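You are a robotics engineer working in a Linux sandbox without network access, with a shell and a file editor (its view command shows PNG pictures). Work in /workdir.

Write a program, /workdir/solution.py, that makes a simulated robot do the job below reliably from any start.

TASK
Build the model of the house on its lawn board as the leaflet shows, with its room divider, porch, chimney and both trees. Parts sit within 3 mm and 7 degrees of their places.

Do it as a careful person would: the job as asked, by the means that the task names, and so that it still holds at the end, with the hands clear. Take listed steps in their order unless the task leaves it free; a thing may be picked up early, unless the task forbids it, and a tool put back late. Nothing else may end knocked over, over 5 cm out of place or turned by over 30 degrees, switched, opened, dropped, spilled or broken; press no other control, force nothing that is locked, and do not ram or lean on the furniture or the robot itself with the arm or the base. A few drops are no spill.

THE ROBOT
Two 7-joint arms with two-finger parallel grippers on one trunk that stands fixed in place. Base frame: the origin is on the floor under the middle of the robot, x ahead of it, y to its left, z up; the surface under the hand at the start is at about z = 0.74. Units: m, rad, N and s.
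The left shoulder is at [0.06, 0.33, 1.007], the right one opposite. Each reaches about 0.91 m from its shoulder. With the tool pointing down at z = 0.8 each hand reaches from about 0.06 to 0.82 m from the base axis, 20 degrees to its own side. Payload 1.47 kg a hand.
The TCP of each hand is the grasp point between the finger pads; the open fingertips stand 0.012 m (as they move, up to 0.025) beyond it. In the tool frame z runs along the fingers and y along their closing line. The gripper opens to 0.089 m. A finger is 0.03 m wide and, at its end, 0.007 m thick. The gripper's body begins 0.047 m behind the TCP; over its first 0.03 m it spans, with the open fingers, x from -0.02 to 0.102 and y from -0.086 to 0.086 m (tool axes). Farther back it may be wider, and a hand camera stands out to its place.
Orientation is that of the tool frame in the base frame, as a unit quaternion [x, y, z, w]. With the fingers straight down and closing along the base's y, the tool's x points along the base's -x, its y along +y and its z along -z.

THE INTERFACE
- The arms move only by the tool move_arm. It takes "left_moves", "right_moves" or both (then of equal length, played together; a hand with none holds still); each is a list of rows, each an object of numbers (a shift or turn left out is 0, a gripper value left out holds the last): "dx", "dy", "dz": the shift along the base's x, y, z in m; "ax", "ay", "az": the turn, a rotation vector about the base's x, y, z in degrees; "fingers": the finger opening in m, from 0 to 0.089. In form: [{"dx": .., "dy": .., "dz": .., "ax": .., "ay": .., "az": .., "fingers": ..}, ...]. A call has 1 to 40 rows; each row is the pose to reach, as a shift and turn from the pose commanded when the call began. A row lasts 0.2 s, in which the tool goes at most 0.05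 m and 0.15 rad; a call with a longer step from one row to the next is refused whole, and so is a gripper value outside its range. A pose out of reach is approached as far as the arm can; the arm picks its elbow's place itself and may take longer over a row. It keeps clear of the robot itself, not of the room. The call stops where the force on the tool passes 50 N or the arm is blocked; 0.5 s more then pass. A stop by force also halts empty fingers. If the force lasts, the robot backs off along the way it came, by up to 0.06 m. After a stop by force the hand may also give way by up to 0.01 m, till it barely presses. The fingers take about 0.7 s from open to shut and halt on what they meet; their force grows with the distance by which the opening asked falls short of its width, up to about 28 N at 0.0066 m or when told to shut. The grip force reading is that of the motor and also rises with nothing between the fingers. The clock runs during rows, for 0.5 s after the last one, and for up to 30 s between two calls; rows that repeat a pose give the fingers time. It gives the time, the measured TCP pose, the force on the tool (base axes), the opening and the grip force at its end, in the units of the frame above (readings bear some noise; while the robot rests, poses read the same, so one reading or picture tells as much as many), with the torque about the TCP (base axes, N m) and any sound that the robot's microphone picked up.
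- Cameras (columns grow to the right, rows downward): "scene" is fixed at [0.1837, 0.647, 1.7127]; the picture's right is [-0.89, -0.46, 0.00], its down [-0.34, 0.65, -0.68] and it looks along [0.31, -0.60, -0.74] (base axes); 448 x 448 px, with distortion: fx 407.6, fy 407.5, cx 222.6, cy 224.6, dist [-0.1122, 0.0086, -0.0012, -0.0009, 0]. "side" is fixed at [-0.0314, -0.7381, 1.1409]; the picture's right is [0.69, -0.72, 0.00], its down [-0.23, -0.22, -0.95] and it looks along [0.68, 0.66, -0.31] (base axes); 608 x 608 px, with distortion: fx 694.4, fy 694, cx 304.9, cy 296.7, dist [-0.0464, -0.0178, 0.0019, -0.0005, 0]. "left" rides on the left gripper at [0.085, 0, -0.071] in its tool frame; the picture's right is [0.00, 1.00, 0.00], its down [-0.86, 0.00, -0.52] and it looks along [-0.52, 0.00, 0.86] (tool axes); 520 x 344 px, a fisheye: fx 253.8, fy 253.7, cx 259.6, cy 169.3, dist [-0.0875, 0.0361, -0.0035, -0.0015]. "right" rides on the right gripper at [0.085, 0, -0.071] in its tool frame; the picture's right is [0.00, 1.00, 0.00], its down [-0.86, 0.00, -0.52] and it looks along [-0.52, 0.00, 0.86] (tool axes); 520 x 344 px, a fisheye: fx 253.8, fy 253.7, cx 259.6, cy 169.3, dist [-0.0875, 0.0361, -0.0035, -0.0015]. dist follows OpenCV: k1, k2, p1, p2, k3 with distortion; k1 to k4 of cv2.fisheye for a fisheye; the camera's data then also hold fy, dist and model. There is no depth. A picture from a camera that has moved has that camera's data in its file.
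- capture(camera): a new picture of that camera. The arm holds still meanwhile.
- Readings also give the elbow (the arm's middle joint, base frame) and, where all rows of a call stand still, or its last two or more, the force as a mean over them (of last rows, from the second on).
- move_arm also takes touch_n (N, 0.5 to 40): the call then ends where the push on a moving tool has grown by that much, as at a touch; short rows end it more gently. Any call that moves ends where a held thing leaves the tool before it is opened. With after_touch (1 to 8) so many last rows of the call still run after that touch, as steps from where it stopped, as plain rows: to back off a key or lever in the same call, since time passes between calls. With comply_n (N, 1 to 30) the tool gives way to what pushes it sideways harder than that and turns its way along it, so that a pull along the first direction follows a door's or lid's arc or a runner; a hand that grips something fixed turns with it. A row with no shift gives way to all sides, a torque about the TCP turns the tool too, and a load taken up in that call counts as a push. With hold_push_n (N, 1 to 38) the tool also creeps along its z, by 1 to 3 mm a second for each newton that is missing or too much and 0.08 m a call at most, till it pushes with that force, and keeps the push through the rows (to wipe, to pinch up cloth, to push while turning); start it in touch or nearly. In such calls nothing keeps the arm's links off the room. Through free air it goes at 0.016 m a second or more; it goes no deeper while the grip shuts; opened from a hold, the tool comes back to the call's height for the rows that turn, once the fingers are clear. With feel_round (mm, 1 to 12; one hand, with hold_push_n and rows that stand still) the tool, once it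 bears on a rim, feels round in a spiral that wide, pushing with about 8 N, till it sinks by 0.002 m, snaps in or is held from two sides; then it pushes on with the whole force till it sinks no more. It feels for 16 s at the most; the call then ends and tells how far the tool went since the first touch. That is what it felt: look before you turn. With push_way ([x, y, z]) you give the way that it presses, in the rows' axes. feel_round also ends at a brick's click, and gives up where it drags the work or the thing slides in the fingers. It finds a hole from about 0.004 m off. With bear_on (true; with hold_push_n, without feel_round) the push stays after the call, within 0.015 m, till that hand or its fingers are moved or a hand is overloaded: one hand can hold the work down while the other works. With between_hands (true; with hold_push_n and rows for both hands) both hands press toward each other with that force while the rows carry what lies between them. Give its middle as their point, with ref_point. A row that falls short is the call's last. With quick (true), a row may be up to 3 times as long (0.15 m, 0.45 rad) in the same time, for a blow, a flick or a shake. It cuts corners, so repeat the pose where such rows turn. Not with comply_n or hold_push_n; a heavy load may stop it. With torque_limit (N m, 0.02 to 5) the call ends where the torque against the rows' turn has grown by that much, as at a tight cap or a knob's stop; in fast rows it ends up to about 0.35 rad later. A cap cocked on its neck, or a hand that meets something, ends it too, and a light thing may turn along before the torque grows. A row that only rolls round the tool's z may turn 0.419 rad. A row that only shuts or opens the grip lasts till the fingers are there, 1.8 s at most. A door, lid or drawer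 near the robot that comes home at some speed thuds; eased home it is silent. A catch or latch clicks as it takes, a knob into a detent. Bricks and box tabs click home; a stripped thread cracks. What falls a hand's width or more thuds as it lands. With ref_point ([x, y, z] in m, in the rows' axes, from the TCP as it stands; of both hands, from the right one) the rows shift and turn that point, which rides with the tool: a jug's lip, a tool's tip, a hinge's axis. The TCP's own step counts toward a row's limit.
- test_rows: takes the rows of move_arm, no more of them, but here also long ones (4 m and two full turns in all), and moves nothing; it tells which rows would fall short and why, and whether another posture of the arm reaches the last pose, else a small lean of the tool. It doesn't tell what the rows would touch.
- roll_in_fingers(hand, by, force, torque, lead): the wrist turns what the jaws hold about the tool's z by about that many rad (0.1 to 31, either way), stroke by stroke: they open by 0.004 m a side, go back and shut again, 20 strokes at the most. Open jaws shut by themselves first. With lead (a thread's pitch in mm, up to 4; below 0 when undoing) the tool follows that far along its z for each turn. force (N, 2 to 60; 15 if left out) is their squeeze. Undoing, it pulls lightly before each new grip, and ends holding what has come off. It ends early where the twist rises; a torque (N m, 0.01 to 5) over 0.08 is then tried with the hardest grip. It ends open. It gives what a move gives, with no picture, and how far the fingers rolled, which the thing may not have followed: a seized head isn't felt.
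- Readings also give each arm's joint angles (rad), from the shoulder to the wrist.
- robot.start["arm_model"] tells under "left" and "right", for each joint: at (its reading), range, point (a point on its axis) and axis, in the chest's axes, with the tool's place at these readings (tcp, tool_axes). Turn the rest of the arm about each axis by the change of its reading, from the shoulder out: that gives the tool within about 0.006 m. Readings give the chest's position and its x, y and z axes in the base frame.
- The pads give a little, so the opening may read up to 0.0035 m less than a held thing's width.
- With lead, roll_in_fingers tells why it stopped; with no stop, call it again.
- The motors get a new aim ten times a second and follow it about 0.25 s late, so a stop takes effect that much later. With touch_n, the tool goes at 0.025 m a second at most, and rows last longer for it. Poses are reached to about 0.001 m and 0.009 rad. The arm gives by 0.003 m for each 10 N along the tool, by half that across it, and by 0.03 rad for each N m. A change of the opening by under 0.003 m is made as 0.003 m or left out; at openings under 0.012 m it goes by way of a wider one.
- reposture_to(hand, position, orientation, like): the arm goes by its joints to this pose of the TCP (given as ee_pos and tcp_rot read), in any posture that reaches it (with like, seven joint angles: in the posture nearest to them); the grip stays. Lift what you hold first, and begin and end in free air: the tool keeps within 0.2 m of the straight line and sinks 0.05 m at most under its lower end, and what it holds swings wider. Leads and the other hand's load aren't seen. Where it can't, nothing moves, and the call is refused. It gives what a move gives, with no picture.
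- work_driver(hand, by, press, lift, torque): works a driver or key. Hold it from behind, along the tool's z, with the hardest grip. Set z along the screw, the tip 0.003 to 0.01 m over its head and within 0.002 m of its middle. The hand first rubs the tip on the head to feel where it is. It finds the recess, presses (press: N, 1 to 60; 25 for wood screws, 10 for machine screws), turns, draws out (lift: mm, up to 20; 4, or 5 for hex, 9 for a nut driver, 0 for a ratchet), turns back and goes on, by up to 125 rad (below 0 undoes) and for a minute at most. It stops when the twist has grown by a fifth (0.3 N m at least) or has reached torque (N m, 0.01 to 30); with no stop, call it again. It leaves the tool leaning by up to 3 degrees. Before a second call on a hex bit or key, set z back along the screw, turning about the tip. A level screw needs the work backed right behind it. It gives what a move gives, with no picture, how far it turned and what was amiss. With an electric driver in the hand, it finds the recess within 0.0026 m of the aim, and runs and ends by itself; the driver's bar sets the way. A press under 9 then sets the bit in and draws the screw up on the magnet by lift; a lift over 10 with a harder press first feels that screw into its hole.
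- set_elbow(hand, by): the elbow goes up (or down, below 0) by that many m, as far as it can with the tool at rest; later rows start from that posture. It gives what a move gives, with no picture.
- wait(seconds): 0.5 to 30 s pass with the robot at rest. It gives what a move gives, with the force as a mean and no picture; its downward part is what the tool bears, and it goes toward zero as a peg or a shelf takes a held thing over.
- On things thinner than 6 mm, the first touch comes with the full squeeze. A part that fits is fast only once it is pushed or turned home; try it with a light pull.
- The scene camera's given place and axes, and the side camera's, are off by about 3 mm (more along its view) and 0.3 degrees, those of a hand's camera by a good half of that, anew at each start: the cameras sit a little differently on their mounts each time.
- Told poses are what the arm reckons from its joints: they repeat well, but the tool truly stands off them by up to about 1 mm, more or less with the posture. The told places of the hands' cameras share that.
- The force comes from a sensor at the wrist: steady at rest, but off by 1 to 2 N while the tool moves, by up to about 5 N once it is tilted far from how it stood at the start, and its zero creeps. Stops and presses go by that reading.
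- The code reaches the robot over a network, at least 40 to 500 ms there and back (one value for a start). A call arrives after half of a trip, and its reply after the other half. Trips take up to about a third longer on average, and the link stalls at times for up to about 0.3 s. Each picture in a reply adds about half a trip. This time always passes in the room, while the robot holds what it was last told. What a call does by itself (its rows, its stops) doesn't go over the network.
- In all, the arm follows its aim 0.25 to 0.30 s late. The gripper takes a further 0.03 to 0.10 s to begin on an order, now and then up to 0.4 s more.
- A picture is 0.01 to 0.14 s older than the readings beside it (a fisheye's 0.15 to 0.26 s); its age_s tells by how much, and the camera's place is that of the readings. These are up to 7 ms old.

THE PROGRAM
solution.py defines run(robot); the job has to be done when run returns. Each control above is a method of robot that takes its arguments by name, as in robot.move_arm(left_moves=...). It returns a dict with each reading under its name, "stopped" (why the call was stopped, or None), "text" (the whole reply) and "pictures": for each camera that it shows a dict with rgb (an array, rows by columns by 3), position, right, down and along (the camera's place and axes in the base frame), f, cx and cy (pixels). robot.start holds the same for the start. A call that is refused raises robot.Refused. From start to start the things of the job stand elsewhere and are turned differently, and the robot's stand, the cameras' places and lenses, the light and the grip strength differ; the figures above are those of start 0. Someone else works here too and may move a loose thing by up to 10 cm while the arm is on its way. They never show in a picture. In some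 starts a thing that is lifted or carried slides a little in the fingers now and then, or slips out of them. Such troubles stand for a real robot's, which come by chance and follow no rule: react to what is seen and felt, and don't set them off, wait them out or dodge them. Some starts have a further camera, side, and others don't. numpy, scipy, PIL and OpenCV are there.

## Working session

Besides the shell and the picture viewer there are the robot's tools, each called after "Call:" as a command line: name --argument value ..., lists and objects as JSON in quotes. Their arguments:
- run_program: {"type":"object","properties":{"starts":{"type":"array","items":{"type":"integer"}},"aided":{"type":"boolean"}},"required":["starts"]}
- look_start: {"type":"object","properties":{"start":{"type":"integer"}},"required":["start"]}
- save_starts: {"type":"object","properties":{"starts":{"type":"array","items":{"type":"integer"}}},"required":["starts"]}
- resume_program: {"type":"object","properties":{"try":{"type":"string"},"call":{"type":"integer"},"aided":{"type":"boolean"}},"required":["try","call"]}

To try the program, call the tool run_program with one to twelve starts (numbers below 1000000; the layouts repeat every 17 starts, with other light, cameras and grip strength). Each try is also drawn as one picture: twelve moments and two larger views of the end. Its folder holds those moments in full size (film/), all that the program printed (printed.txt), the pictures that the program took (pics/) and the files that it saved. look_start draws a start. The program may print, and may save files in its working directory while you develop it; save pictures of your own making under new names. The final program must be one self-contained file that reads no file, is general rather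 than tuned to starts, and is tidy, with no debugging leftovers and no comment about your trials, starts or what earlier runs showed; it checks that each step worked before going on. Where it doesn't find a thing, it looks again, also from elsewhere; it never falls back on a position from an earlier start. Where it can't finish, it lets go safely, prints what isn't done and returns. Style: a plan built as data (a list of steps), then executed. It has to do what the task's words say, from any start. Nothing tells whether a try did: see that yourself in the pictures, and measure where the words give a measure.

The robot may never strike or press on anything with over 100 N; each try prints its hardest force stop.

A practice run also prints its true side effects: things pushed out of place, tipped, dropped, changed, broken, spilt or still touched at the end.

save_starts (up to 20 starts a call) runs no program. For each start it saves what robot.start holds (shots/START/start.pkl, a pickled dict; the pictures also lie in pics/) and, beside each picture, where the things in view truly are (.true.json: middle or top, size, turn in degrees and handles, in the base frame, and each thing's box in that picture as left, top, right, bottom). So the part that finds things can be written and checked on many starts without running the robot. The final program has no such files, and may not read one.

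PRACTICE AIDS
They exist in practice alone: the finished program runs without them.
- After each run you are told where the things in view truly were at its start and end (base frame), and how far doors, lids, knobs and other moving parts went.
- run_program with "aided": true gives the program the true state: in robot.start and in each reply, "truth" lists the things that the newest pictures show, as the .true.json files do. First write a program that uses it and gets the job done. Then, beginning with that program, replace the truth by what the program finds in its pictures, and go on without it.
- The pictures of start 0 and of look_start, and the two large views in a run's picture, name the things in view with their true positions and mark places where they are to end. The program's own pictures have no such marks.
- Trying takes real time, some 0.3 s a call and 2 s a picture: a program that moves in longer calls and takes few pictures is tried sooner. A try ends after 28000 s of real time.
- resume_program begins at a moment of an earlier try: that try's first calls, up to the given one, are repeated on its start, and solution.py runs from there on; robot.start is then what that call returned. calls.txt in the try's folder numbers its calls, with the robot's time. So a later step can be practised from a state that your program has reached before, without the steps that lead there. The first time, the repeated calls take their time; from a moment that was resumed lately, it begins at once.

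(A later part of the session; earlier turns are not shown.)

```bash
cd /workdir; mkdir -p dev view; cat > dev/summ.py <<'E'
import json,glob,pickle,numpy as np,cv2
for s in range(17):
    d=pickle.load(open(f'shots/{s}/start.pkl','rb'))
    things={}
    for f in sorted(glob.glob(f'shots/{s}/pics/*.true.json')):
        for t in json.load(open(f))['things']:
            things[(t['name'],tuple(t['centre']))]=t
    print('---',s,list(d['pictures']),d['left_ee_pos'],d['right_ee_pos'],d['chest position'],d['pictures']['scene']['position'])
    for k,t in sorted(things.items()):
        print('  ',t['name'],t['centre'],t['size'],t['yaw'],t['tilt'],t['foot_top_z'])
E
python3 dev/summ.py
```

```text
--- 0 ['scene', 'right', 'left', 'side'] [0.4775, 0.6331, 1.0195] [0.4363, -0.2437, 1.0469] [0.0001, -0.0, 1.0069] [0.1837 0.647  1.7127]
   doorway wall [0.647, 0.295, 0.788] [0.153, 0.008, 0.075] -92.0 0 [0.75, 0.825]
   gable wall [0.735, 0.291, 0.806] [0.11, 0.008, 0.111] -92.0 0 [0.75, 0.861]
   gable wall [0.779, 0.289, 0.806] [0.11, 0.008, 0.111] -92.0 0 [0.75, 0.861]
   lawn board [0.63, 0.0, 0.75] [0.3, 0.2, 0.02] -90.0 0 [0.74, 0.76]
   model chimney [0.538, -0.326, 0.818] [0.022, 0.022, 0.136] -90.0 0 [0.75, 0.886]
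   model door [0.482, -0.214, 0.777] [0.024, 0.008, 0.052] -90.0 0 [0.75, 0.803]
   model fir [0.441, -0.135, 0.755] [0.034, 0.034, 0.085] -34.0 101 [0.728, 0.782]
   model maple [0.464, -0.421, 0.772] [0.038, 0.038, 0.063] 47.0 0 [0.74, 0.803]
   model roof [0.682, -0.34, 0.771] [0.192, 0.132, 0.063] 111.0 0 [0.74, 0.803]
   porch canopy [0.476, 0.026, 0.745] [0.08, 0.046, 0.01] -96.0 0 [0.74, 0.75]
   porch column [0.482, -0.326, 0.782] [0.01, 0.01, 0.064] -90.0 0 [0.75, 0.814]
   porch column [0.482, -0.27, 0.782] [0.01, 0.01, 0.064] -90.0 0 [0.75, 0.814]
   room divider [0.603, 0.296, 0.784] [0.093, 0.008, 0.068] -92.0 0 [0.75, 0.818]
   small parts holder [0.51, -0.27, 0.749] [0.16, 0.1, 0.018] -90.0 0 [0.74, 0.758]
   window wall [0.691, 0.293, 0.788] [0.153, 0.008, 0.075] -92.0 0 [0.75, 0.825]
--- 1 ['scene', 'right', 'left', 'side'] [0.3299, 0.6259, 1.0718] [0.4335, -0.1639, 1.0664] [-0.0001, 0.0001, 1.007] [0.2921 0.7991 1.6612]
   doorway wall [0.673, 0.411, 0.788] [0.153, 0.008, 0.075] -73.0 0 [0.75, 0.825]
   gable wall [0.757, 0.437, 0.806] [0.11, 0.008, 0.111] -73.0 0 [0.75, 0.861]
   gable wall [0.799, 0.45, 0.806] [0.11, 0.008, 0.111] -73.0 0 [0.75, 0.861]
   model chimney [0.57, -0.254, 0.818] [0.022, 0.022, 0.136] -98.0 0 [0.75, 0.886]
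   model door [0.529, -0.135, 0.777] [0.024, 0.008, 0.052] -98.0 0 [0.75, 0.803]
   model fir [0.508, 0.151, 0.765] [0.034, 0.034, 0.085] -34.0 101 [0.738, 0.792]
   model maple [0.614, -0.138, 0.772] [0.038, 0.038, 0.063] -164.0 0 [0.74, 0.803]
   model roof [0.751, -0.282, 0.771] [0.192, 0.132, 0.063] 0.0 0 [0.74, 0.803]
   porch canopy [0.519, 0.153, 0.745] [0.08, 0.046, 0.01] -103.0 0 [0.74, 0.75]
   porch column [0.514, -0.246, 0.782] [0.01, 0.01, 0.064] -98.0 0 [0.75, 0.814]
   porch column [0.522, -0.191, 0.782] [0.01, 0.01, 0.064] -98.0 0 [0.75, 0.814]
   room divider [0.631, 0.398, 0.784] [0.093, 0.008, 0.068] -73.0 0 [0.75, 0.818]
   small parts holder [0.55, -0.195, 0.749] [0.16, 0.1, 0.018] -98.0 0 [0.74, 0.758]
   window wall [0.715, 0.424, 0.788] [0.153, 0.008, 0.075] -73.0 0 [0.75, 0.825]
--- 2 ['scene', 'right', 'left', 'side'] [0.4375, 0.1508, 0.9869] [0.4264, -0.1797, 1.0466] [-0.0001, -0.0, 1.0069] [ 0.3522 -0.5874  1.64  ]
   doorway wall [0.667, 0.372, 0.788] [0.153, 0.008, 0.075] -120.0 0 [0.75, 0.825]
   gable wall [0.743, 0.328, 0.806] [0.11, 0.008, 0.111] -120.0 0 [0.75, 0.861]
   gable wall [0.781, 0.306, 0.806] [0.11, 0.008, 0.111] -120.0 0 [0.75, 0.861]
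   lawn board [0.68, 0.05, 0.75] [0.3, 0.2, 0.02] -90.0 0 [0.74, 0.76]
   model chimney [0.601, -0.257, 0.818] [0.022, 0.022, 0.136] -89.0 0 [0.75, 0.886]
   model door [0.544, -0.145, 0.777] [0.024, 0.008, 0.052] -89.0 0 [0.75, 0.803]
   model fir [0.521, -0.03, 0.765] [0.034, 0.034, 0.085] 173.0 101 [0.738, 0.792]
   model maple [0.515, -0.39, 0.772] [0.038, 0.038, 0.063] 32.0 0 [0.74, 0.803]
   model roof [0.739, -0.332, 0.771] [0.192, 0.132, 0.063] -100.0 0 [0.74, 0.803]
   porch canopy [0.52, -0.038, 0.745] [0.08, 0.046, 0.01] -116.0 0 [0.74, 0.75]
   porch column [0.544, -0.201, 0.782] [0.01, 0.01, 0.064] -89.0 0 [0.75, 0.814]
   porch column [0.545, -0.257, 0.782] [0.01, 0.01, 0.064] -89.0 0 [0.75, 0.814]
   room divider [0.629, 0.394, 0.784] [0.093, 0.008, 0.068] -120.0 0 [0.75, 0.818]
   small parts holder [0.572, -0.201, 0.749] [0.16, 0.1, 0.018] -89.0 0 [0.74, 0.758]
   wall holder [0.705, 0.35, 0.749] [0.164, 0.22, 0.018] -120.0 0 [0.74, 0.758]
   window wall [0.705, 0.35, 0.788] [0.153, 0.008, 0.075] -120.0 0 [0.75, 0.825]
--- 3 ['scene', 'right', 'left', 'side'] [0.4692, 0.6448, 0.9948] [0.4231, -0.1876, 1.0205] [0.0001, -0.0001, 1.007] [ 0.3116 -0.7434  1.5338]
   doorway wall [0.703, 0.253, 0.788] [0.153, 0.008, 0.075] -86.0 0 [0.75, 0.825]
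   gable wall [0.791, 0.259, 0.806] [0.11, 0.008, 0.111] -86.0 0 [0.75, 0.861]
   gable wall [0.835, 0.261, 0.806] [0.11, 0.008, 0.111] -86.0 0 [0.75, 0.861]
   lawn board [0.63, -0.05, 0.75] [0.3, 0.2, 0.02] -90.0 0 [0.74, 0.76]
   model chimney [0.522, -0.381, 0.818] [0.022, 0.022, 0.136] -95.0 0 [0.75, 0.886]
   model door [0.476, -0.264, 0.777] [0.024, 0.008, 0.052] -95.0 0 [0.75, 0.803]
   model fir [0.464, 0.025, 0.755] [0.034, 0.034, 0.085] 6.0 101 [0.728, 0.782]
   model maple [0.48, -0.081, 0.782] [0.038, 0.038, 0.063] -83.0 0 [0.75, 0.813]
   model roof [0.657, -0.404, 0.771] [0.192, 0.132, 0.063] -97.0 0 [0.74, 0.803]
   porch canopy [0.47, -0.107, 0.745] [0.08, 0.046, 0.01] -97.0 0 [0.74, 0.75]
   porch column [0.466, -0.376, 0.782] [0.01, 0.01, 0.064] -95.0 0 [0.75, 0.814]
   porch column [0.471, -0.32, 0.782] [0.01, 0.01, 0.064] -95.0 0 [0.75, 0.814]
   room divider [0.659, 0.25, 0.784] [0.093, 0.008, 0.068] -86.0 0 [0.75, 0.818]
   small parts holder [0.499, -0.322, 0.749] [0.16, 0.1, 0.018] -95.0 0 [0.74, 0.758]
   window wall [0.747, 0.256, 0.788] [0.153, 0.008, 0.075] -86.0 0 [0.75, 0.825]
--- 4 ['scene', 'right', 'left', 'side'] [0.4658, 0.6492, 0.9971] [0.4272, -0.1772, 1.0312] [0.0001, -0.0, 1.007] [ 0.1512 -0.9372  1.7036]
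   doorway wall [0.732, 0.284, 0.788] [0.153, 0.008, 0.075] -86.0 0 [0.75, 0.825]
   gable wall [0.82, 0.29, 0.806] [0.11, 0.008, 0.111] -86.0 0 [0.75, 0.861]
   gable wall [0.864, 0.293, 0.806] [0.11, 0.008, 0.111] -86.0 0 [0.75, 0.861]
   lawn board [0.68, 0.0, 0.75] [0.3, 0.2, 0.02] -90.0 0 [0.74, 0.76]
   model chimney [0.588, -0.326, 0.818] [0.022, 0.022, 0.136] -90.0 0 [0.75, 0.886]
   model door [0.532, -0.214, 0.777] [0.024, 0.008, 0.052] -90.0 0 [0.75, 0.803]
   model fir [0.556, 0.039, 0.755] [0.034, 0.034, 0.085] 8.0 101 [0.725, 0.786]
   model maple [0.468, -0.327, 0.772] [0.038, 0.038, 0.063] 37.0 0 [0.74, 0.803]
   model roof [0.73, -0.299, 0.771] [0.192, 0.132, 0.063] -93.0 0 [0.74, 0.803]
   porch canopy [0.517, 0.139, 0.745] [0.08, 0.046, 0.01] 68.0 0 [0.74, 0.75]
   porch column [0.532, -0.326, 0.782] [0.01, 0.01, 0.064] -90.0 0 [0.75, 0.814]
   porch column [0.532, -0.27, 0.782] [0.01, 0.01, 0.064] -90.0 0 [0.75, 0.814]
   room divider [0.688, 0.281, 0.784] [0.093, 0.008, 0.068] -86.0 0 [0.75, 0.818]
   small parts holder [0.56, -0.27, 0.749] [0.16, 0.1, 0.018] -90.0 0 [0.74, 0.758]
   window wall [0.776, 0.287, 0.788] [0.153, 0.008, 0.075] -86.0 0 [0.75, 0.825]
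--- 5 ['scene', 'right', 'left', 'side'] [0.3951, 0.2398, 1.0898] [0.4454, -0.1257, 1.0452] [0.0001, 0.0001, 1.0071] [0.5461 0.6555 1.6088]
   doorway wall [0.731, 0.379, 0.788] [0.153, 0.008, 0.075] -124.0 0 [0.75, 0.825]
   gable wall [0.803, 0.329, 0.806] [0.11, 0.008, 0.111] -124.0 0 [0.75, 0.861]
   gable wall [0.84, 0.304, 0.806] [0.11, 0.008, 0.111] -124.0 0 [0.75, 0.861]
   lawn board [0.68, 0.05, 0.75] [0.3, 0.2, 0.02] -90.0 0 [0.74, 0.76]
   model chimney [0.577, -0.268, 0.818] [0.022, 0.022, 0.136] -91.0 0 [0.75, 0.886]
   model door [0.524, -0.155, 0.777] [0.024, 0.008, 0.052] -91.0 0 [0.75, 0.803]
   model fir [0.553, -0.375, 0.755] [0.034, 0.034, 0.085] -23.0 101 [0.73, 0.78]
   model maple [0.53, 0.062, 0.772] [0.038, 0.038, 0.063] 138.0 0 [0.74, 0.803]
   model roof [0.728, -0.295, 0.771] [0.192, 0.132, 0.063] -116.0 0 [0.74, 0.803]
   porch canopy [0.522, -0.064, 0.745] [0.08, 0.046, 0.01] 111.0 0 [0.74, 0.75]
   porch column [0.521, -0.266, 0.782] [0.01, 0.01, 0.064] -91.0 0 [0.75, 0.814]
   porch column [0.522, -0.211, 0.782] [0.01, 0.01, 0.064] -91.0 0 [0.75, 0.814]
   room divider [0.694, 0.403, 0.784] [0.093, 0.008, 0.068] -124.0 0 [0.75, 0.818]
   small parts holder [0.55, -0.211, 0.749] [0.16, 0.1, 0.018] -91.0 0 [0.74, 0.758]
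   window wall [0.767, 0.354, 0.788] [0.153, 0.008, 0.075] -124.0 0 [0.75, 0.825]
--- 6 ['scene', 'right', 'left', 'side'] [0.3888, 0.0408, 1.0901] [0.4253, -0.3226, 1.0103] [-0.0003, -0.0001, 1.007] [-0.0425 -0.685   1.3752]
   doorway wall [0.529, 0.235, 0.788] [0.153, 0.008, 0.075] -91.0 0 [0.75, 0.825]
   gable wall [0.617, 0.233, 0.806] [0.11, 0.008, 0.111] -91.0 0 [0.75, 0.861]
   gable wall [0.661, 0.232, 0.806] [0.11, 0.008, 0.111] -91.0 0 [0.75, 0.861]
   lawn board [0.63, -0.05, 0.75] [0.3, 0.2, 0.02] -90.0 0 [0.74, 0.76]
   model chimney [0.507, -0.392, 0.818] [0.022, 0.022, 0.136] -91.0 0 [0.75, 0.886]
   model door [0.454, -0.279, 0.777] [0.024, 0.008, 0.052] -91.0 0 [0.75, 0.803]
   model fir [0.428, -0.043, 0.755] [0.034, 0.034, 0.085] -114.0 101 [0.728, 0.782]
   model maple [0.548, -0.488, 0.772] [0.038, 0.038, 0.063] -69.0 0 [0.74, 0.803]
   model roof [0.676, -0.332, 0.771] [0.192, 0.132, 0.063] -166.0 0 [0.74, 0.803]
   porch canopy [0.472, 0.035, 0.745] [0.08, 0.046, 0.01] 23.0 0 [0.74, 0.75]
   porch column [0.451, -0.391, 0.782] [0.01, 0.01, 0.064] -91.0 0 [0.75, 0.814]
   porch column [0.453, -0.335, 0.782] [0.01, 0.01, 0.064] -91.0 0 [0.75, 0.814]
   room divider [0.485, 0.236, 0.784] [0.093, 0.008, 0.068] -91.0 0 [0.75, 0.818]
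   small parts holder [0.481, -0.335, 0.749] [0.16, 0.1, 0.018] -91.0 0 [0.74, 0.758]
   wall holder [0.573, 0.234, 0.749] [0.164, 0.22, 0.018] -91.0 0 [0.74, 0.758]
   window wall [0.573, 0.234, 0.788] [0.153, 0.008, 0.075] -91.0 0 [0.75, 0.825]
--- 7 ['scene', 'right', 'left', 'side'] [0.3461, 0.6103, 1.03] [0.4409, -0.1408, 1.0321] [0.0, -0.0001, 1.007] [0.3612 0.8918 1.5214]
   doorway wall [0.624, 0.351, 0.788] [0.153, 0.008, 0.075] -104.0 0 [0.75, 0.825]
   gable wall [0.709, 0.329, 0.806] [0.11, 0.008, 0.111] -104.0 0 [0.75, 0.861]
   gable wall [0.752, 0.318, 0.806] [0.11, 0.008, 0.111] -104.0 0 [0.75, 0.861]
   lawn board [0.63, 0.05, 0.75] [0.3, 0.2, 0.02] -90.0 0 [0.74, 0.76]
   model chimney [0.535, -0.287, 0.818] [0.022, 0.022, 0.136] -91.0 0 [0.75, 0.886]
   model door [0.481, -0.174, 0.777] [0.024, 0.008, 0.052] -91.0 0 [0.75, 0.803]
   model fir [0.474, -0.351, 0.758] [0.034, 0.034, 0.085] -169.0 85 [0.733, 0.783]
   model maple [0.781, -0.104, 0.772] [0.038, 0.038, 0.063] -101.0 0 [0.74, 0.803]
   model roof [0.676, -0.307, 0.771] [0.192, 0.132, 0.063] -70.0 0 [0.74, 0.803]
   porch canopy [0.472, 0.071, 0.745] [0.08, 0.046, 0.01] 103.0 0 [0.74, 0.75]
   porch column [0.479, -0.286, 0.782] [0.01, 0.01, 0.064] -91.0 0 [0.75, 0.814]
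   porch column [0.48, -0.23, 0.782] [0.01, 0.01, 0.064] -91.0 0 [0.75, 0.814]
   room divider [0.582, 0.362, 0.784] [0.093, 0.008, 0.068] -104.0 0 [0.75, 0.818]
   small parts holder [0.508, -0.231, 0.749] [0.16, 0.1, 0.018] -91.0 0 [0.74, 0.758]
   window wall [0.667, 0.34, 0.788] [0.153, 0.008, 0.075] -104.0 0 [0.75, 0.825]
--- 8 ['scene', 'right', 'left', 'side'] [0.4348, 0.1587, 0.9918] [0.4638, -0.1709, 1.0098] [0.0001, -0.0, 1.0072] [0.2885 0.7509 1.4438]
   doorway wall [0.547, 0.368, 0.788] [0.153, 0.008, 0.075] -97.0 0 [0.75, 0.825]
   gable wall [0.634, 0.358, 0.806] [0.11, 0.008, 0.111] -97.0 0 [0.75, 0.861]
   gable wall [0.678, 0.353, 0.806] [0.11, 0.008, 0.111] -97.0 0 [0.75, 0.861]
   lawn board [0.58, 0.05, 0.75] [0.3, 0.2, 0.02] -90.0 0 [0.74, 0.76]
   model chimney [0.484, -0.263, 0.818] [0.022, 0.022, 0.136] -87.0 0 [0.75, 0.886]
   model door [0.422, -0.154, 0.777] [0.024, 0.008, 0.052] -87.0 0 [0.75, 0.803]
   model fir [0.384, 0.068, 0.755] [0.034, 0.034, 0.085] 165.0 101 [0.728, 0.782]
   model maple [0.481, -0.207, 0.782] [0.038, 0.038, 0.063] -87.0 0 [0.75, 0.813]
   model roof [0.621, -0.23, 0.771] [0.192, 0.132, 0.063] -85.0 0 [0.74, 0.803]
   porch canopy [0.428, -0.05, 0.745] [0.08, 0.046, 0.01] -98.0 0 [0.74, 0.75]
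   porch column [0.425, -0.21, 0.782] [0.01, 0.01, 0.064] -87.0 0 [0.75, 0.814]
   porch column [0.428, -0.265, 0.782] [0.01, 0.01, 0.064] -87.0 0 [0.75, 0.814]
   room divider [0.503, 0.373, 0.784] [0.093, 0.008, 0.068] -97.0 0 [0.75, 0.818]
   small parts holder [0.453, -0.208, 0.749] [0.16, 0.1, 0.018] -87.0 0 [0.74, 0.758]
   wall holder [0.59, 0.363, 0.749] [0.164, 0.22, 0.018] -97.0 0 [0.74, 0.758]
   window wall [0.59, 0.363, 0.788] [0.153, 0.008, 0.075] -97.0 0 [0.75, 0.825]
--- 9 ['scene', 'right', 'left', 'side'] [0.4958, 0.607, 1.015] [0.3968, -0.2385, 1.0799] [0.0001, -0.0002, 1.0069] [ 0.2925 -0.7945  1.4543]
   doorway wall [0.717, 0.222, 0.788] [0.153, 0.008, 0.075] -86.0 0 [0.75, 0.825]
   gable wall [0.805, 0.229, 0.806] [0.11, 0.008, 0.111] -86.0 0 [0.75, 0.861]
   gable wall [0.849, 0.232, 0.806] [0.11, 0.008, 0.111] -86.0 0 [0.75, 0.861]
   model chimney [0.567, -0.36, 0.818] [0.022, 0.022, 0.136] -89.0 0 [0.75, 0.886]
   model door [0.509, -0.249, 0.777] [0.024, 0.008, 0.052] -89.0 0 [0.75, 0.803]
   model fir [0.505, -0.153, 0.765] [0.034, 0.034, 0.085] -171.0 101 [0.738, 0.792]
   model maple [0.52, -0.451, 0.772] [0.038, 0.038, 0.063] 141.0 0 [0.74, 0.803]
   model roof [0.701, -0.357, 0.771] [0.192, 0.132, 0.063] 88.0 0 [0.74, 0.803]
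   porch canopy [0.514, -0.14, 0.745] [0.08, 0.046, 0.01] -110.0 0 [0.74, 0.75]
   porch column [0.51, -0.305, 0.782] [0.01, 0.01, 0.064] -89.0 0 [0.75, 0.814]
   porch column [0.511, -0.361, 0.782] [0.01, 0.01, 0.064] -89.0 0 [0.75, 0.814]
   room divider [0.673, 0.219, 0.784] [0.093, 0.008, 0.068] -86.0 0 [0.75, 0.818]
   small parts holder [0.538, -0.304, 0.749] [0.16, 0.1, 0.018] -89.0 0 [0.74, 0.758]
   window wall [0.761, 0.225, 0.788] [0.153, 0.008, 0.075] -86.0 0 [0.75, 0.825]
--- 10 ['scene', 'right', 'left', 'side'] [0.402, 0.5384, 1.0715] [0.4866, -0.331, 0.9884] [-0.0, 0.0001, 1.0072] [0.2326 0.5873 1.7192]
   doorway wall [0.641, 0.27, 0.788] [0.153, 0.008, 0.075] -123.0 0 [0.75, 0.825]
   gable wall [0.715, 0.222, 0.806] [0.11, 0.008, 0.111] -123.0 0 [0.75, 0.861]
   gable wall [0.751, 0.198, 0.806] [0.11, 0.008, 0.111] -123.0 0 [0.75, 0.861]
   lawn board [0.58, -0.05, 0.75] [0.3, 0.2, 0.02] -90.0 0 [0.74, 0.76]
   leaflet [0.907, -0.317, 0.873] [0.42, 0.193, 0.265] -98.0 0 [0.74, 1.005]
   model chimney [0.46, -0.393, 0.818] [0.022, 0.022, 0.136] -95.0 0 [0.75, 0.886]
   model door [0.414, -0.276, 0.777] [0.024, 0.008, 0.052] -95.0 0 [0.75, 0.803]
   model fir [0.438, 0.017, 0.755] [0.034, 0.034, 0.085] 47.0 101 [0.728, 0.782]
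   model maple [0.491, -0.493, 0.772] [0.038, 0.038, 0.063] -89.0 0 [0.74, 0.803]
   model roof [0.635, -0.349, 0.771] [0.192, 0.132, 0.063] 58.0 0 [0.74, 0.803]
   porch canopy [0.406, -0.072, 0.745] [0.08, 0.046, 0.01] -4.0 0 [0.74, 0.75]
   porch column [0.404, -0.388, 0.782] [0.01, 0.01, 0.064] -95.0 0 [0.75, 0.814]
   porch column [0.409, -0.332, 0.782] [0.01, 0.01, 0.064] -95.0 0 [0.75, 0.814]
   room divider [0.605, 0.295, 0.784] [0.093, 0.008, 0.068] -123.0 0 [0.75, 0.818]
   small parts holder [0.437, -0.335, 0.749] [0.16, 0.1, 0.018] -95.0 0 [0.74, 0.758]
   window wall [0.678, 0.246, 0.788] [0.153, 0.008, 0.075] -123.0 0 [0.75, 0.825]
--- 11 ['scene', 'right', 'left', 'side'] [0.421, 0.1929, 1.0224] [0.4145, -0.2062, 1.0868] [0.0001, -0.0002, 1.007] [0.0122 0.7286 1.4026]
   doorway wall [0.451, 0.377, 0.788] [0.153, 0.008, 0.075] -90.0 0 [0.75, 0.825]
   gable wall [0.539, 0.377, 0.806] [0.11, 0.008, 0.111] -90.0 0 [0.75, 0.861]
   gable wall [0.583, 0.377, 0.806] [0.11, 0.008, 0.111] -90.0 0 [0.75, 0.861]
   lawn board [0.53, 0.05, 0.75] [0.3, 0.2, 0.02] -90.0 0 [0.74, 0.76]
   model chimney [0.432, -0.264, 0.818] [0.022, 0.022, 0.136] -95.0 0 [0.75, 0.886]
   model door [0.385, -0.148, 0.777] [0.024, 0.008, 0.052] -95.0 0 [0.75, 0.803]
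   model fir [0.368, 0.062, 0.755] [0.034, 0.034, 0.085] 90.0 101 [0.73, 0.78]
   model maple [0.411, -0.361, 0.772] [0.038, 0.038, 0.063] 59.0 0 [0.74, 0.803]
   model roof [0.565, -0.231, 0.771] [0.192, 0.132, 0.063] -101.0 0 [0.74, 0.803]
   porch canopy [0.358, -0.031, 0.745] [0.08, 0.046, 0.01] -84.0 0 [0.74, 0.75]
   porch column [0.376, -0.26, 0.782] [0.01, 0.01, 0.064] -95.0 0 [0.75, 0.814]
   porch column [0.381, -0.204, 0.782] [0.01, 0.01, 0.064] -95.0 0 [0.75, 0.814]
   room divider [0.407, 0.376, 0.784] [0.093, 0.008, 0.068] -90.0 0 [0.75, 0.818]
   small parts holder [0.408, -0.206, 0.749] [0.16, 0.1, 0.018] -95.0 0 [0.74, 0.758]
   wall holder [0.495, 0.377, 0.749] [0.164, 0.22, 0.018] -90.0 0 [0.74, 0.758]
   window wall [0.495, 0.377, 0.788] [0.153, 0.008, 0.075] -90.0 0 [0.75, 0.825]
--- 12 ['scene', 'right', 'left', 'side'] [0.4013, 0.5398, 1.06] [0.4114, -0.3401, 1.0423] [-0.0001, -0.0, 1.0071] [0.0822 0.6131 1.6821]
   doorway wall [0.652, 0.196, 0.788] [0.153, 0.008, 0.075] -103.0 0 [0.75, 0.825]
   gable wall [0.738, 0.176, 0.806] [0.11, 0.008, 0.111] -103.0 0 [0.75, 0.861]
   gable wall [0.781, 0.166, 0.806] [0.11, 0.008, 0.111] -103.0 0 [0.75, 0.861]
   lawn board [0.63, -0.1, 0.75] [0.3, 0.2, 0.02] -90.0 0 [0.74, 0.76]
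   model chimney [0.509, -0.425, 0.818] [0.022, 0.022, 0.136] -96.0 0 [0.75, 0.886]
   model door [0.465, -0.307, 0.777] [0.024, 0.008, 0.052] -96.0 0 [0.75, 0.803]
   model fir [0.44, -0.472, 0.755] [0.034, 0.034, 0.085] -142.0 101 [0.724, 0.785]
   model maple [0.77, -0.275, 0.772] [0.038, 0.038, 0.063] 85.0 0 [0.74, 0.803]
   model roof [0.666, -0.421, 0.771] [0.192, 0.132, 0.063] -2.0 0 [0.74, 0.803]
   porch canopy [0.479, -0.15, 0.745] [0.08, 0.046, 0.01] -88.0 0 [0.74, 0.75]
   porch column [0.453, -0.419, 0.782] [0.01, 0.01, 0.064] -96.0 0 [0.75, 0.814]
   porch column [0.459, -0.363, 0.782] [0.01, 0.01, 0.064] -96.0 0 [0.75, 0.814]
   room divider [0.609, 0.206, 0.784] [0.093, 0.008, 0.068] -103.0 0 [0.75, 0.818]
   small parts holder [0.487, -0.366, 0.749] [0.16, 0.1, 0.018] -96.0 0 [0.74, 0.758]
   window wall [0.695, 0.186, 0.788] [0.153, 0.008, 0.075] -103.0 0 [0.75, 0.825]
--- 13 ['scene', 'right', 'left', 'side'] [0.4609, 0.0402, 1.0116] [0.4766, -0.3497, 1.0157] [0.0002, 0.0, 1.0071] [0.5401 0.411  1.6404]
   doorway wall [0.6, 0.161, 0.788] [0.153, 0.008, 0.075] -91.0 0 [0.75, 0.825]
   gable wall [0.688, 0.159, 0.806] [0.11, 0.008, 0.111] -91.0 0 [0.75, 0.861]
   gable wall [0.732, 0.159, 0.806] [0.11, 0.008, 0.111] -91.0 0 [0.75, 0.861]
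   lawn board [0.63, -0.1, 0.75] [0.3, 0.2, 0.02] -90.0 0 [0.74, 0.76]
   model chimney [0.546, -0.438, 0.818] [0.022, 0.022, 0.136] -91.0 0 [0.75, 0.886]
   model door [0.493, -0.325, 0.777] [0.024, 0.008, 0.052] -91.0 0 [0.75, 0.803]
   model fir [0.445, -0.252, 0.755] [0.034, 0.034, 0.085] -97.0 101 [0.728, 0.782]
   model maple [0.498, -0.512, 0.772] [0.038, 0.038, 0.063] 128.0 0 [0.74, 0.803]
   model roof [0.678, -0.427, 0.771] [0.192, 0.132, 0.063] -88.0 0 [0.74, 0.803]
   porch canopy [0.46, -0.017, 0.745] [0.08, 0.046, 0.01] -99.0 0 [0.74, 0.75]
   porch column [0.49, -0.437, 0.782] [0.01, 0.01, 0.064] -91.0 0 [0.75, 0.814]
   porch column [0.491, -0.381, 0.782] [0.01, 0.01, 0.064] -91.0 0 [0.75, 0.814]
   room divider [0.556, 0.161, 0.784] [0.093, 0.008, 0.068] -91.0 0 [0.75, 0.818]
   small parts holder [0.519, -0.382, 0.749] [0.16, 0.1, 0.018] -91.0 0 [0.74, 0.758]
   wall holder [0.644, 0.16, 0.749] [0.164, 0.22, 0.018] -91.0 0 [0.74, 0.758]
   window wall [0.644, 0.16, 0.788] [0.153, 0.008, 0.075] -91.0 0 [0.75, 0.825]
--- 14 ['scene', 'right', 'left', 'side'] [0.4366, 0.1529, 1.0056] [0.4436, -0.1322, 1.0235] [0.0, -0.0001, 1.0071] [0.6798 0.7915 1.5079]
   doorway wall [0.637, 0.36, 0.788] [0.153, 0.008, 0.075] -91.0 0 [0.75, 0.825]
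   gable wall [0.725, 0.359, 0.806] [0.11, 0.008, 0.111] -91.0 0 [0.75, 0.861]
   gable wall [0.769, 0.358, 0.806] [0.11, 0.008, 0.111] -91.0 0 [0.75, 0.861]
   lawn board [0.73, 0.05, 0.75] [0.3, 0.2, 0.02] -90.0 0 [0.74, 0.76]
   model chimney [0.628, -0.263, 0.818] [0.022, 0.022, 0.136] -84.0 0 [0.75, 0.886]
   model door [0.561, -0.157, 0.777] [0.024, 0.008, 0.052] -84.0 0 [0.75, 0.803]
   model fir [0.555, -0.351, 0.755] [0.034, 0.034, 0.085] -86.0 101 [0.73, 0.78]
   model maple [0.622, -0.208, 0.782] [0.038, 0.038, 0.063] -84.0 0 [0.75, 0.813]
   model roof [0.779, -0.299, 0.771] [0.192, 0.132, 0.063] -101.0 0 [0.74, 0.803]
   porch canopy [0.552, 0.033, 0.745] [0.08, 0.046, 0.01] -49.0 0 [0.74, 0.75]
   porch column [0.567, -0.213, 0.782] [0.01, 0.01, 0.064] -84.0 0 [0.75, 0.814]
   porch column [0.572, -0.269, 0.782] [0.01, 0.01, 0.064] -84.0 0 [0.75, 0.814]
   room divider [0.593, 0.361, 0.784] [0.093, 0.008, 0.068] -91.0 0 [0.75, 0.818]
   small parts holder [0.595, -0.21, 0.749] [0.16, 0.1, 0.018] -84.0 0 [0.74, 0.758]
   wall holder [0.681, 0.359, 0.749] [0.164, 0.22, 0.018] -91.0 0 [0.74, 0.758]
   window wall [0.681, 0.359, 0.788] [0.153, 0.008, 0.075] -91.0 0 [0.75, 0.825]
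--- 15 ['scene', 'right', 'left', 'side'] [0.4864, 0.2203, 0.9942] [0.4877, -0.2821, 1.0047] [0.0, -0.0001, 1.007] [0.496  0.7103 1.4097]
   doorway wall [0.643, 0.274, 0.788] [0.153, 0.008, 0.075] -69.0 0 [0.75, 0.825]
   gable wall [0.725, 0.305, 0.806] [0.11, 0.008, 0.111] -69.0 0 [0.75, 0.861]
   gable wall [0.767, 0.321, 0.806] [0.11, 0.008, 0.111] -69.0 0 [0.75, 0.861]
   lawn board [0.73, 0.0, 0.75] [0.3, 0.2, 0.02] -90.0 0 [0.74, 0.76]
   model chimney [0.644, -0.384, 0.818] [0.022, 0.022, 0.136] -95.0 0 [0.75, 0.886]
   model door [0.599, -0.267, 0.777] [0.024, 0.008, 0.052] -95.0 0 [0.75, 0.803]
   model fir [0.57, 0.044, 0.755] [0.034, 0.034, 0.085] -15.0 101 [0.728, 0.782]
   model maple [0.535, -0.077, 0.772] [0.038, 0.038, 0.063] -176.0 0 [0.74, 0.803]
   model roof [0.763, -0.301, 0.771] [0.192, 0.132, 0.063] -91.0 0 [0.74, 0.803]
   porch canopy [0.569, -0.069, 0.745] [0.08, 0.046, 0.01] -78.0 0 [0.74, 0.75]
   porch column [0.589, -0.379, 0.782] [0.01, 0.01, 0.064] -95.0 0 [0.75, 0.814]
   porch column [0.594, -0.323, 0.782] [0.01, 0.01, 0.064] -95.0 0 [0.75, 0.814]
   room divider [0.602, 0.258, 0.784] [0.093, 0.008, 0.068] -69.0 0 [0.75, 0.818]
   small parts holder [0.622, -0.325, 0.749] [0.16, 0.1, 0.018] -95.0 0 [0.74, 0.758]
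   wall holder [0.684, 0.29, 0.749] [0.164, 0.22, 0.018] -69.0 0 [0.74, 0.758]
   window wall [0.684, 0.29, 0.788] [0.153, 0.008, 0.075] -69.0 0 [0.75, 0.825]
--- 16 ['scene', 'right', 'left', 'side'] [0.4831, 0.2279, 0.9843] [0.426, -0.1811, 1.0107] [0.0001, -0.0001, 1.007] [0.3336 0.4904 1.662 ]
   doorway wall [0.5, 0.292, 0.788] [0.153, 0.008, 0.075] -80.0 0 [0.75, 0.825]
   gable wall [0.586, 0.308, 0.806] [0.11, 0.008, 0.111] -80.0 0 [0.75, 0.861]
   gable wall [0.63, 0.315, 0.806] [0.11, 0.008, 0.111] -80.0 0 [0.75, 0.861]
   lawn board [0.53, 0.0, 0.75] [0.3, 0.2, 0.02] -90.0 0 [0.74, 0.76]
   model chimney [0.456, -0.307, 0.818] [0.022, 0.022, 0.136] -80.0 0 [0.75, 0.886]
   model door [0.382, -0.206, 0.777] [0.024, 0.008, 0.052] -80.0 0 [0.75, 0.803]
   model fir [0.394, -0.381, 0.755] [0.034, 0.034, 0.085] 117.0 101 [0.728, 0.782]
   model maple [0.391, -0.132, 0.772] [0.038, 0.038, 0.063] 103.0 0 [0.74, 0.803]
   model roof [0.585, -0.367, 0.771] [0.192, 0.132, 0.063] -102.0 0 [0.74, 0.803]
   porch canopy [0.358, 0.039, 0.745] [0.08, 0.046, 0.01] -127.0 0 [0.74, 0.75]
   porch column [0.392, -0.262, 0.782] [0.01, 0.01, 0.064] -80.0 0 [0.75, 0.814]
   porch column [0.401, -0.317, 0.782] [0.01, 0.01, 0.064] -80.0 0 [0.75, 0.814]
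   room divider [0.456, 0.285, 0.784] [0.093, 0.008, 0.068] -80.0 0 [0.75, 0.818]
   small parts holder [0.419, -0.257, 0.749] [0.16, 0.1, 0.018] -80.0 0 [0.74, 0.758]
   wall holder [0.543, 0.3, 0.749] [0.164, 0.22, 0.018] -80.0 0 [0.74, 0.758]
   window wall [0.543, 0.3, 0.788] [0.153, 0.008, 0.075] -80.0 0 [0.75, 0.825]
```

```bash
cd /workdir; cat > dev/mont.py <<'E'
import cv2,numpy as np,sys
def mont(files,out,cols,scale=1.0):
    ims=[cv2.imread(f) if isinstance(f,str) else f for f in files]
    ims=[cv2.resize(i,None,fx=scale,fy=scale,interpolation=cv2.INTER_CUBIC if scale>1 else cv2.INTER_AREA) for i in ims if i is not None]
    h=max(i.shape[0] for i in ims);w=max(i.shape[1] for i in ims)
    rows=(len(ims)+cols-1)//cols
    M=np.zeros((rows*h,cols*w,3),np.uint8)
    for k,i in enumerate(ims):
        M[k//cols*h:k//cols*h+i.shape[0],k%cols*w:k%cols*w+i.shape[1]]=i
    cv2.imwrite(out,M)
if __name__=='__main__':
    mont(sys.argv[4:],sys.argv[1],int(sys.argv[2]),float(sys.argv[3]))
E
python3 dev/mont.py view/a.png 3 1 shots/{0,1,2,3,4,5,6,7,8}/pics/000_scene.png; python3 dev/mont.py view/b.png 1 2.5 shots/0/pics/000_side.png
```

```text
(no output)
```

View /workdir/view/a.png

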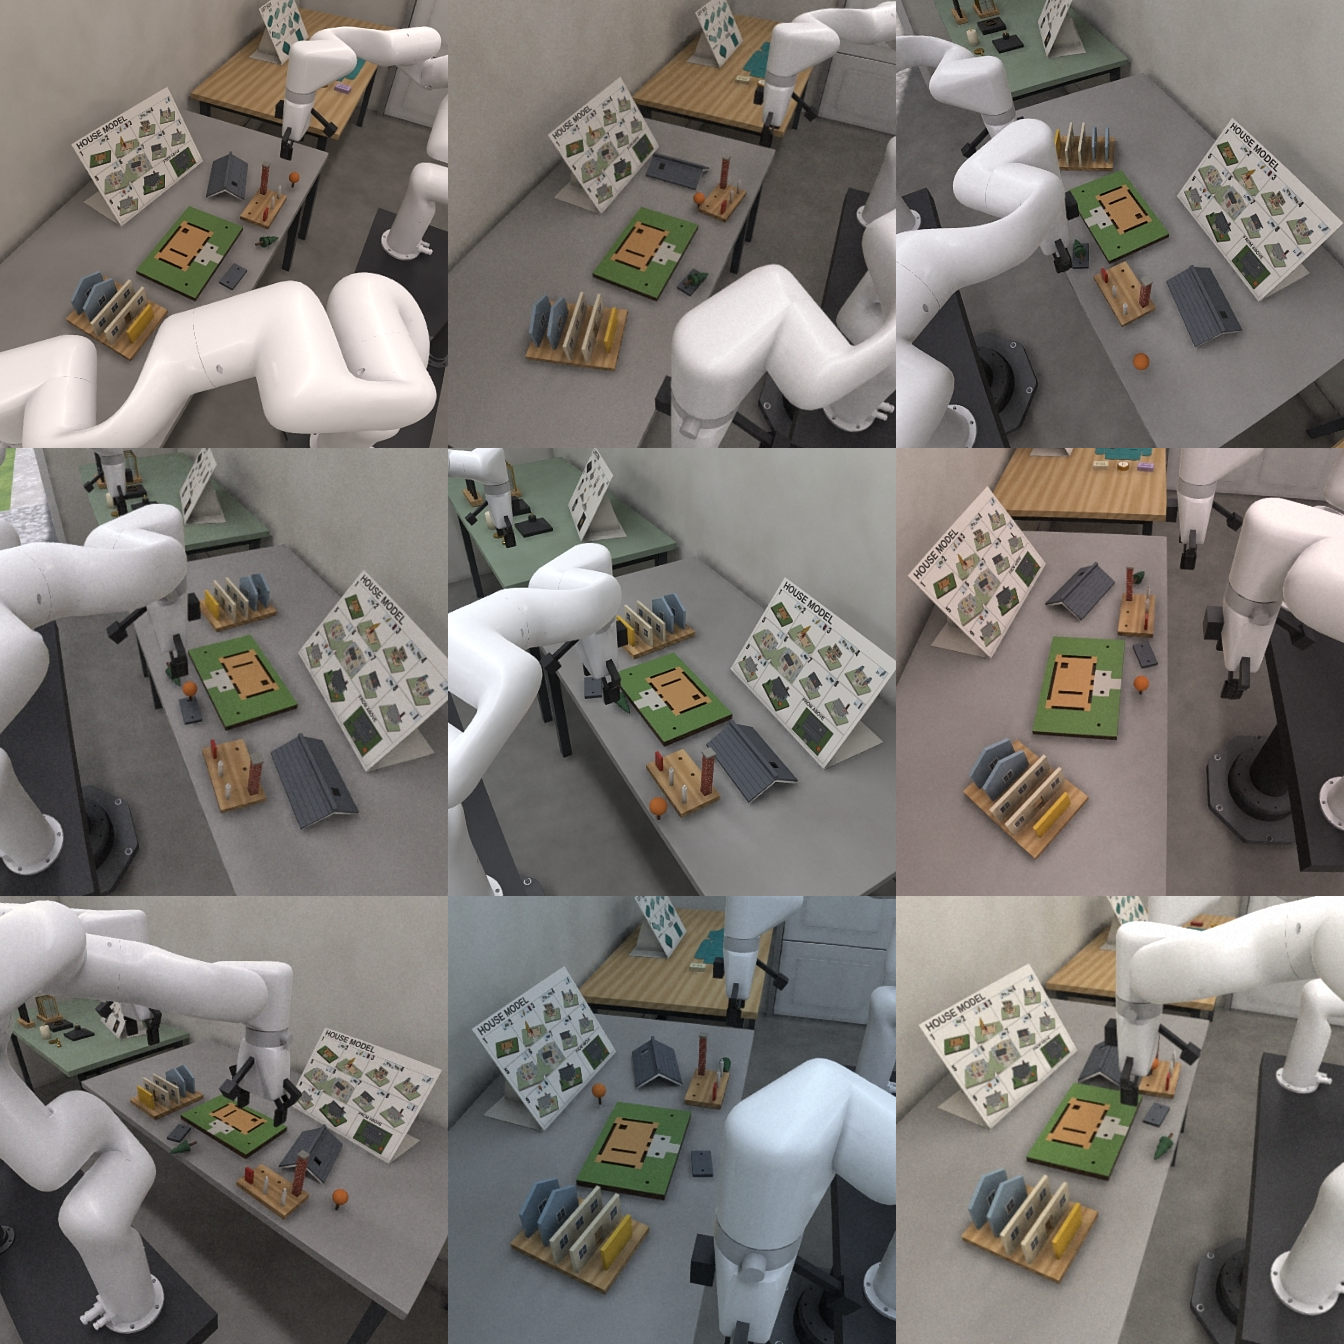

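View /workdir/view/b.png

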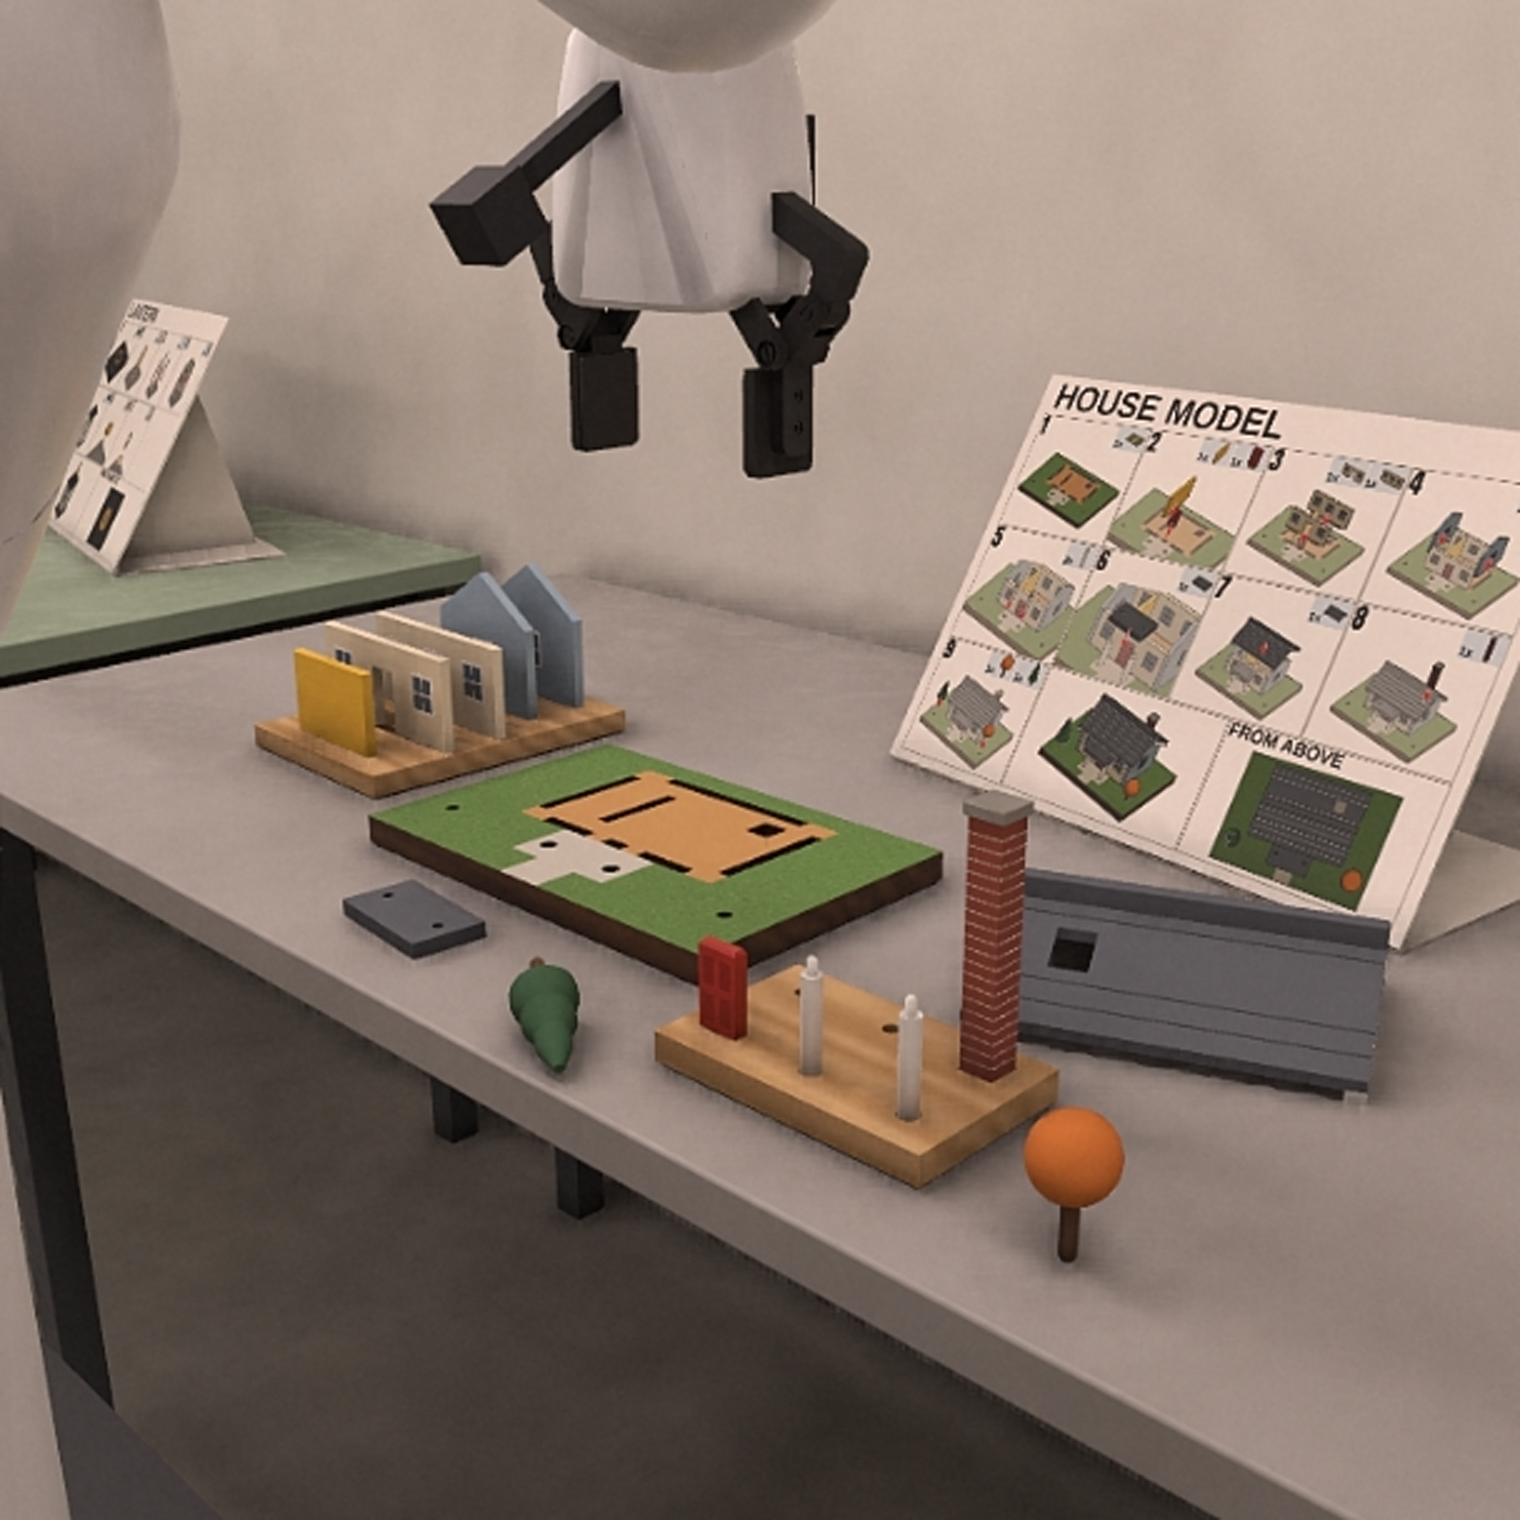

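```bash
cd /workdir; python3 dev/mont.py view/a.png 3 1 shots/{1,2,3,4,5,6,7,8,9}/pics/000_side.png; python3 dev/mont.py view/b.png 3 1 shots/{10,11,12,13,14,15,16}/pics/000_side.png
```

```text
(no output)
```

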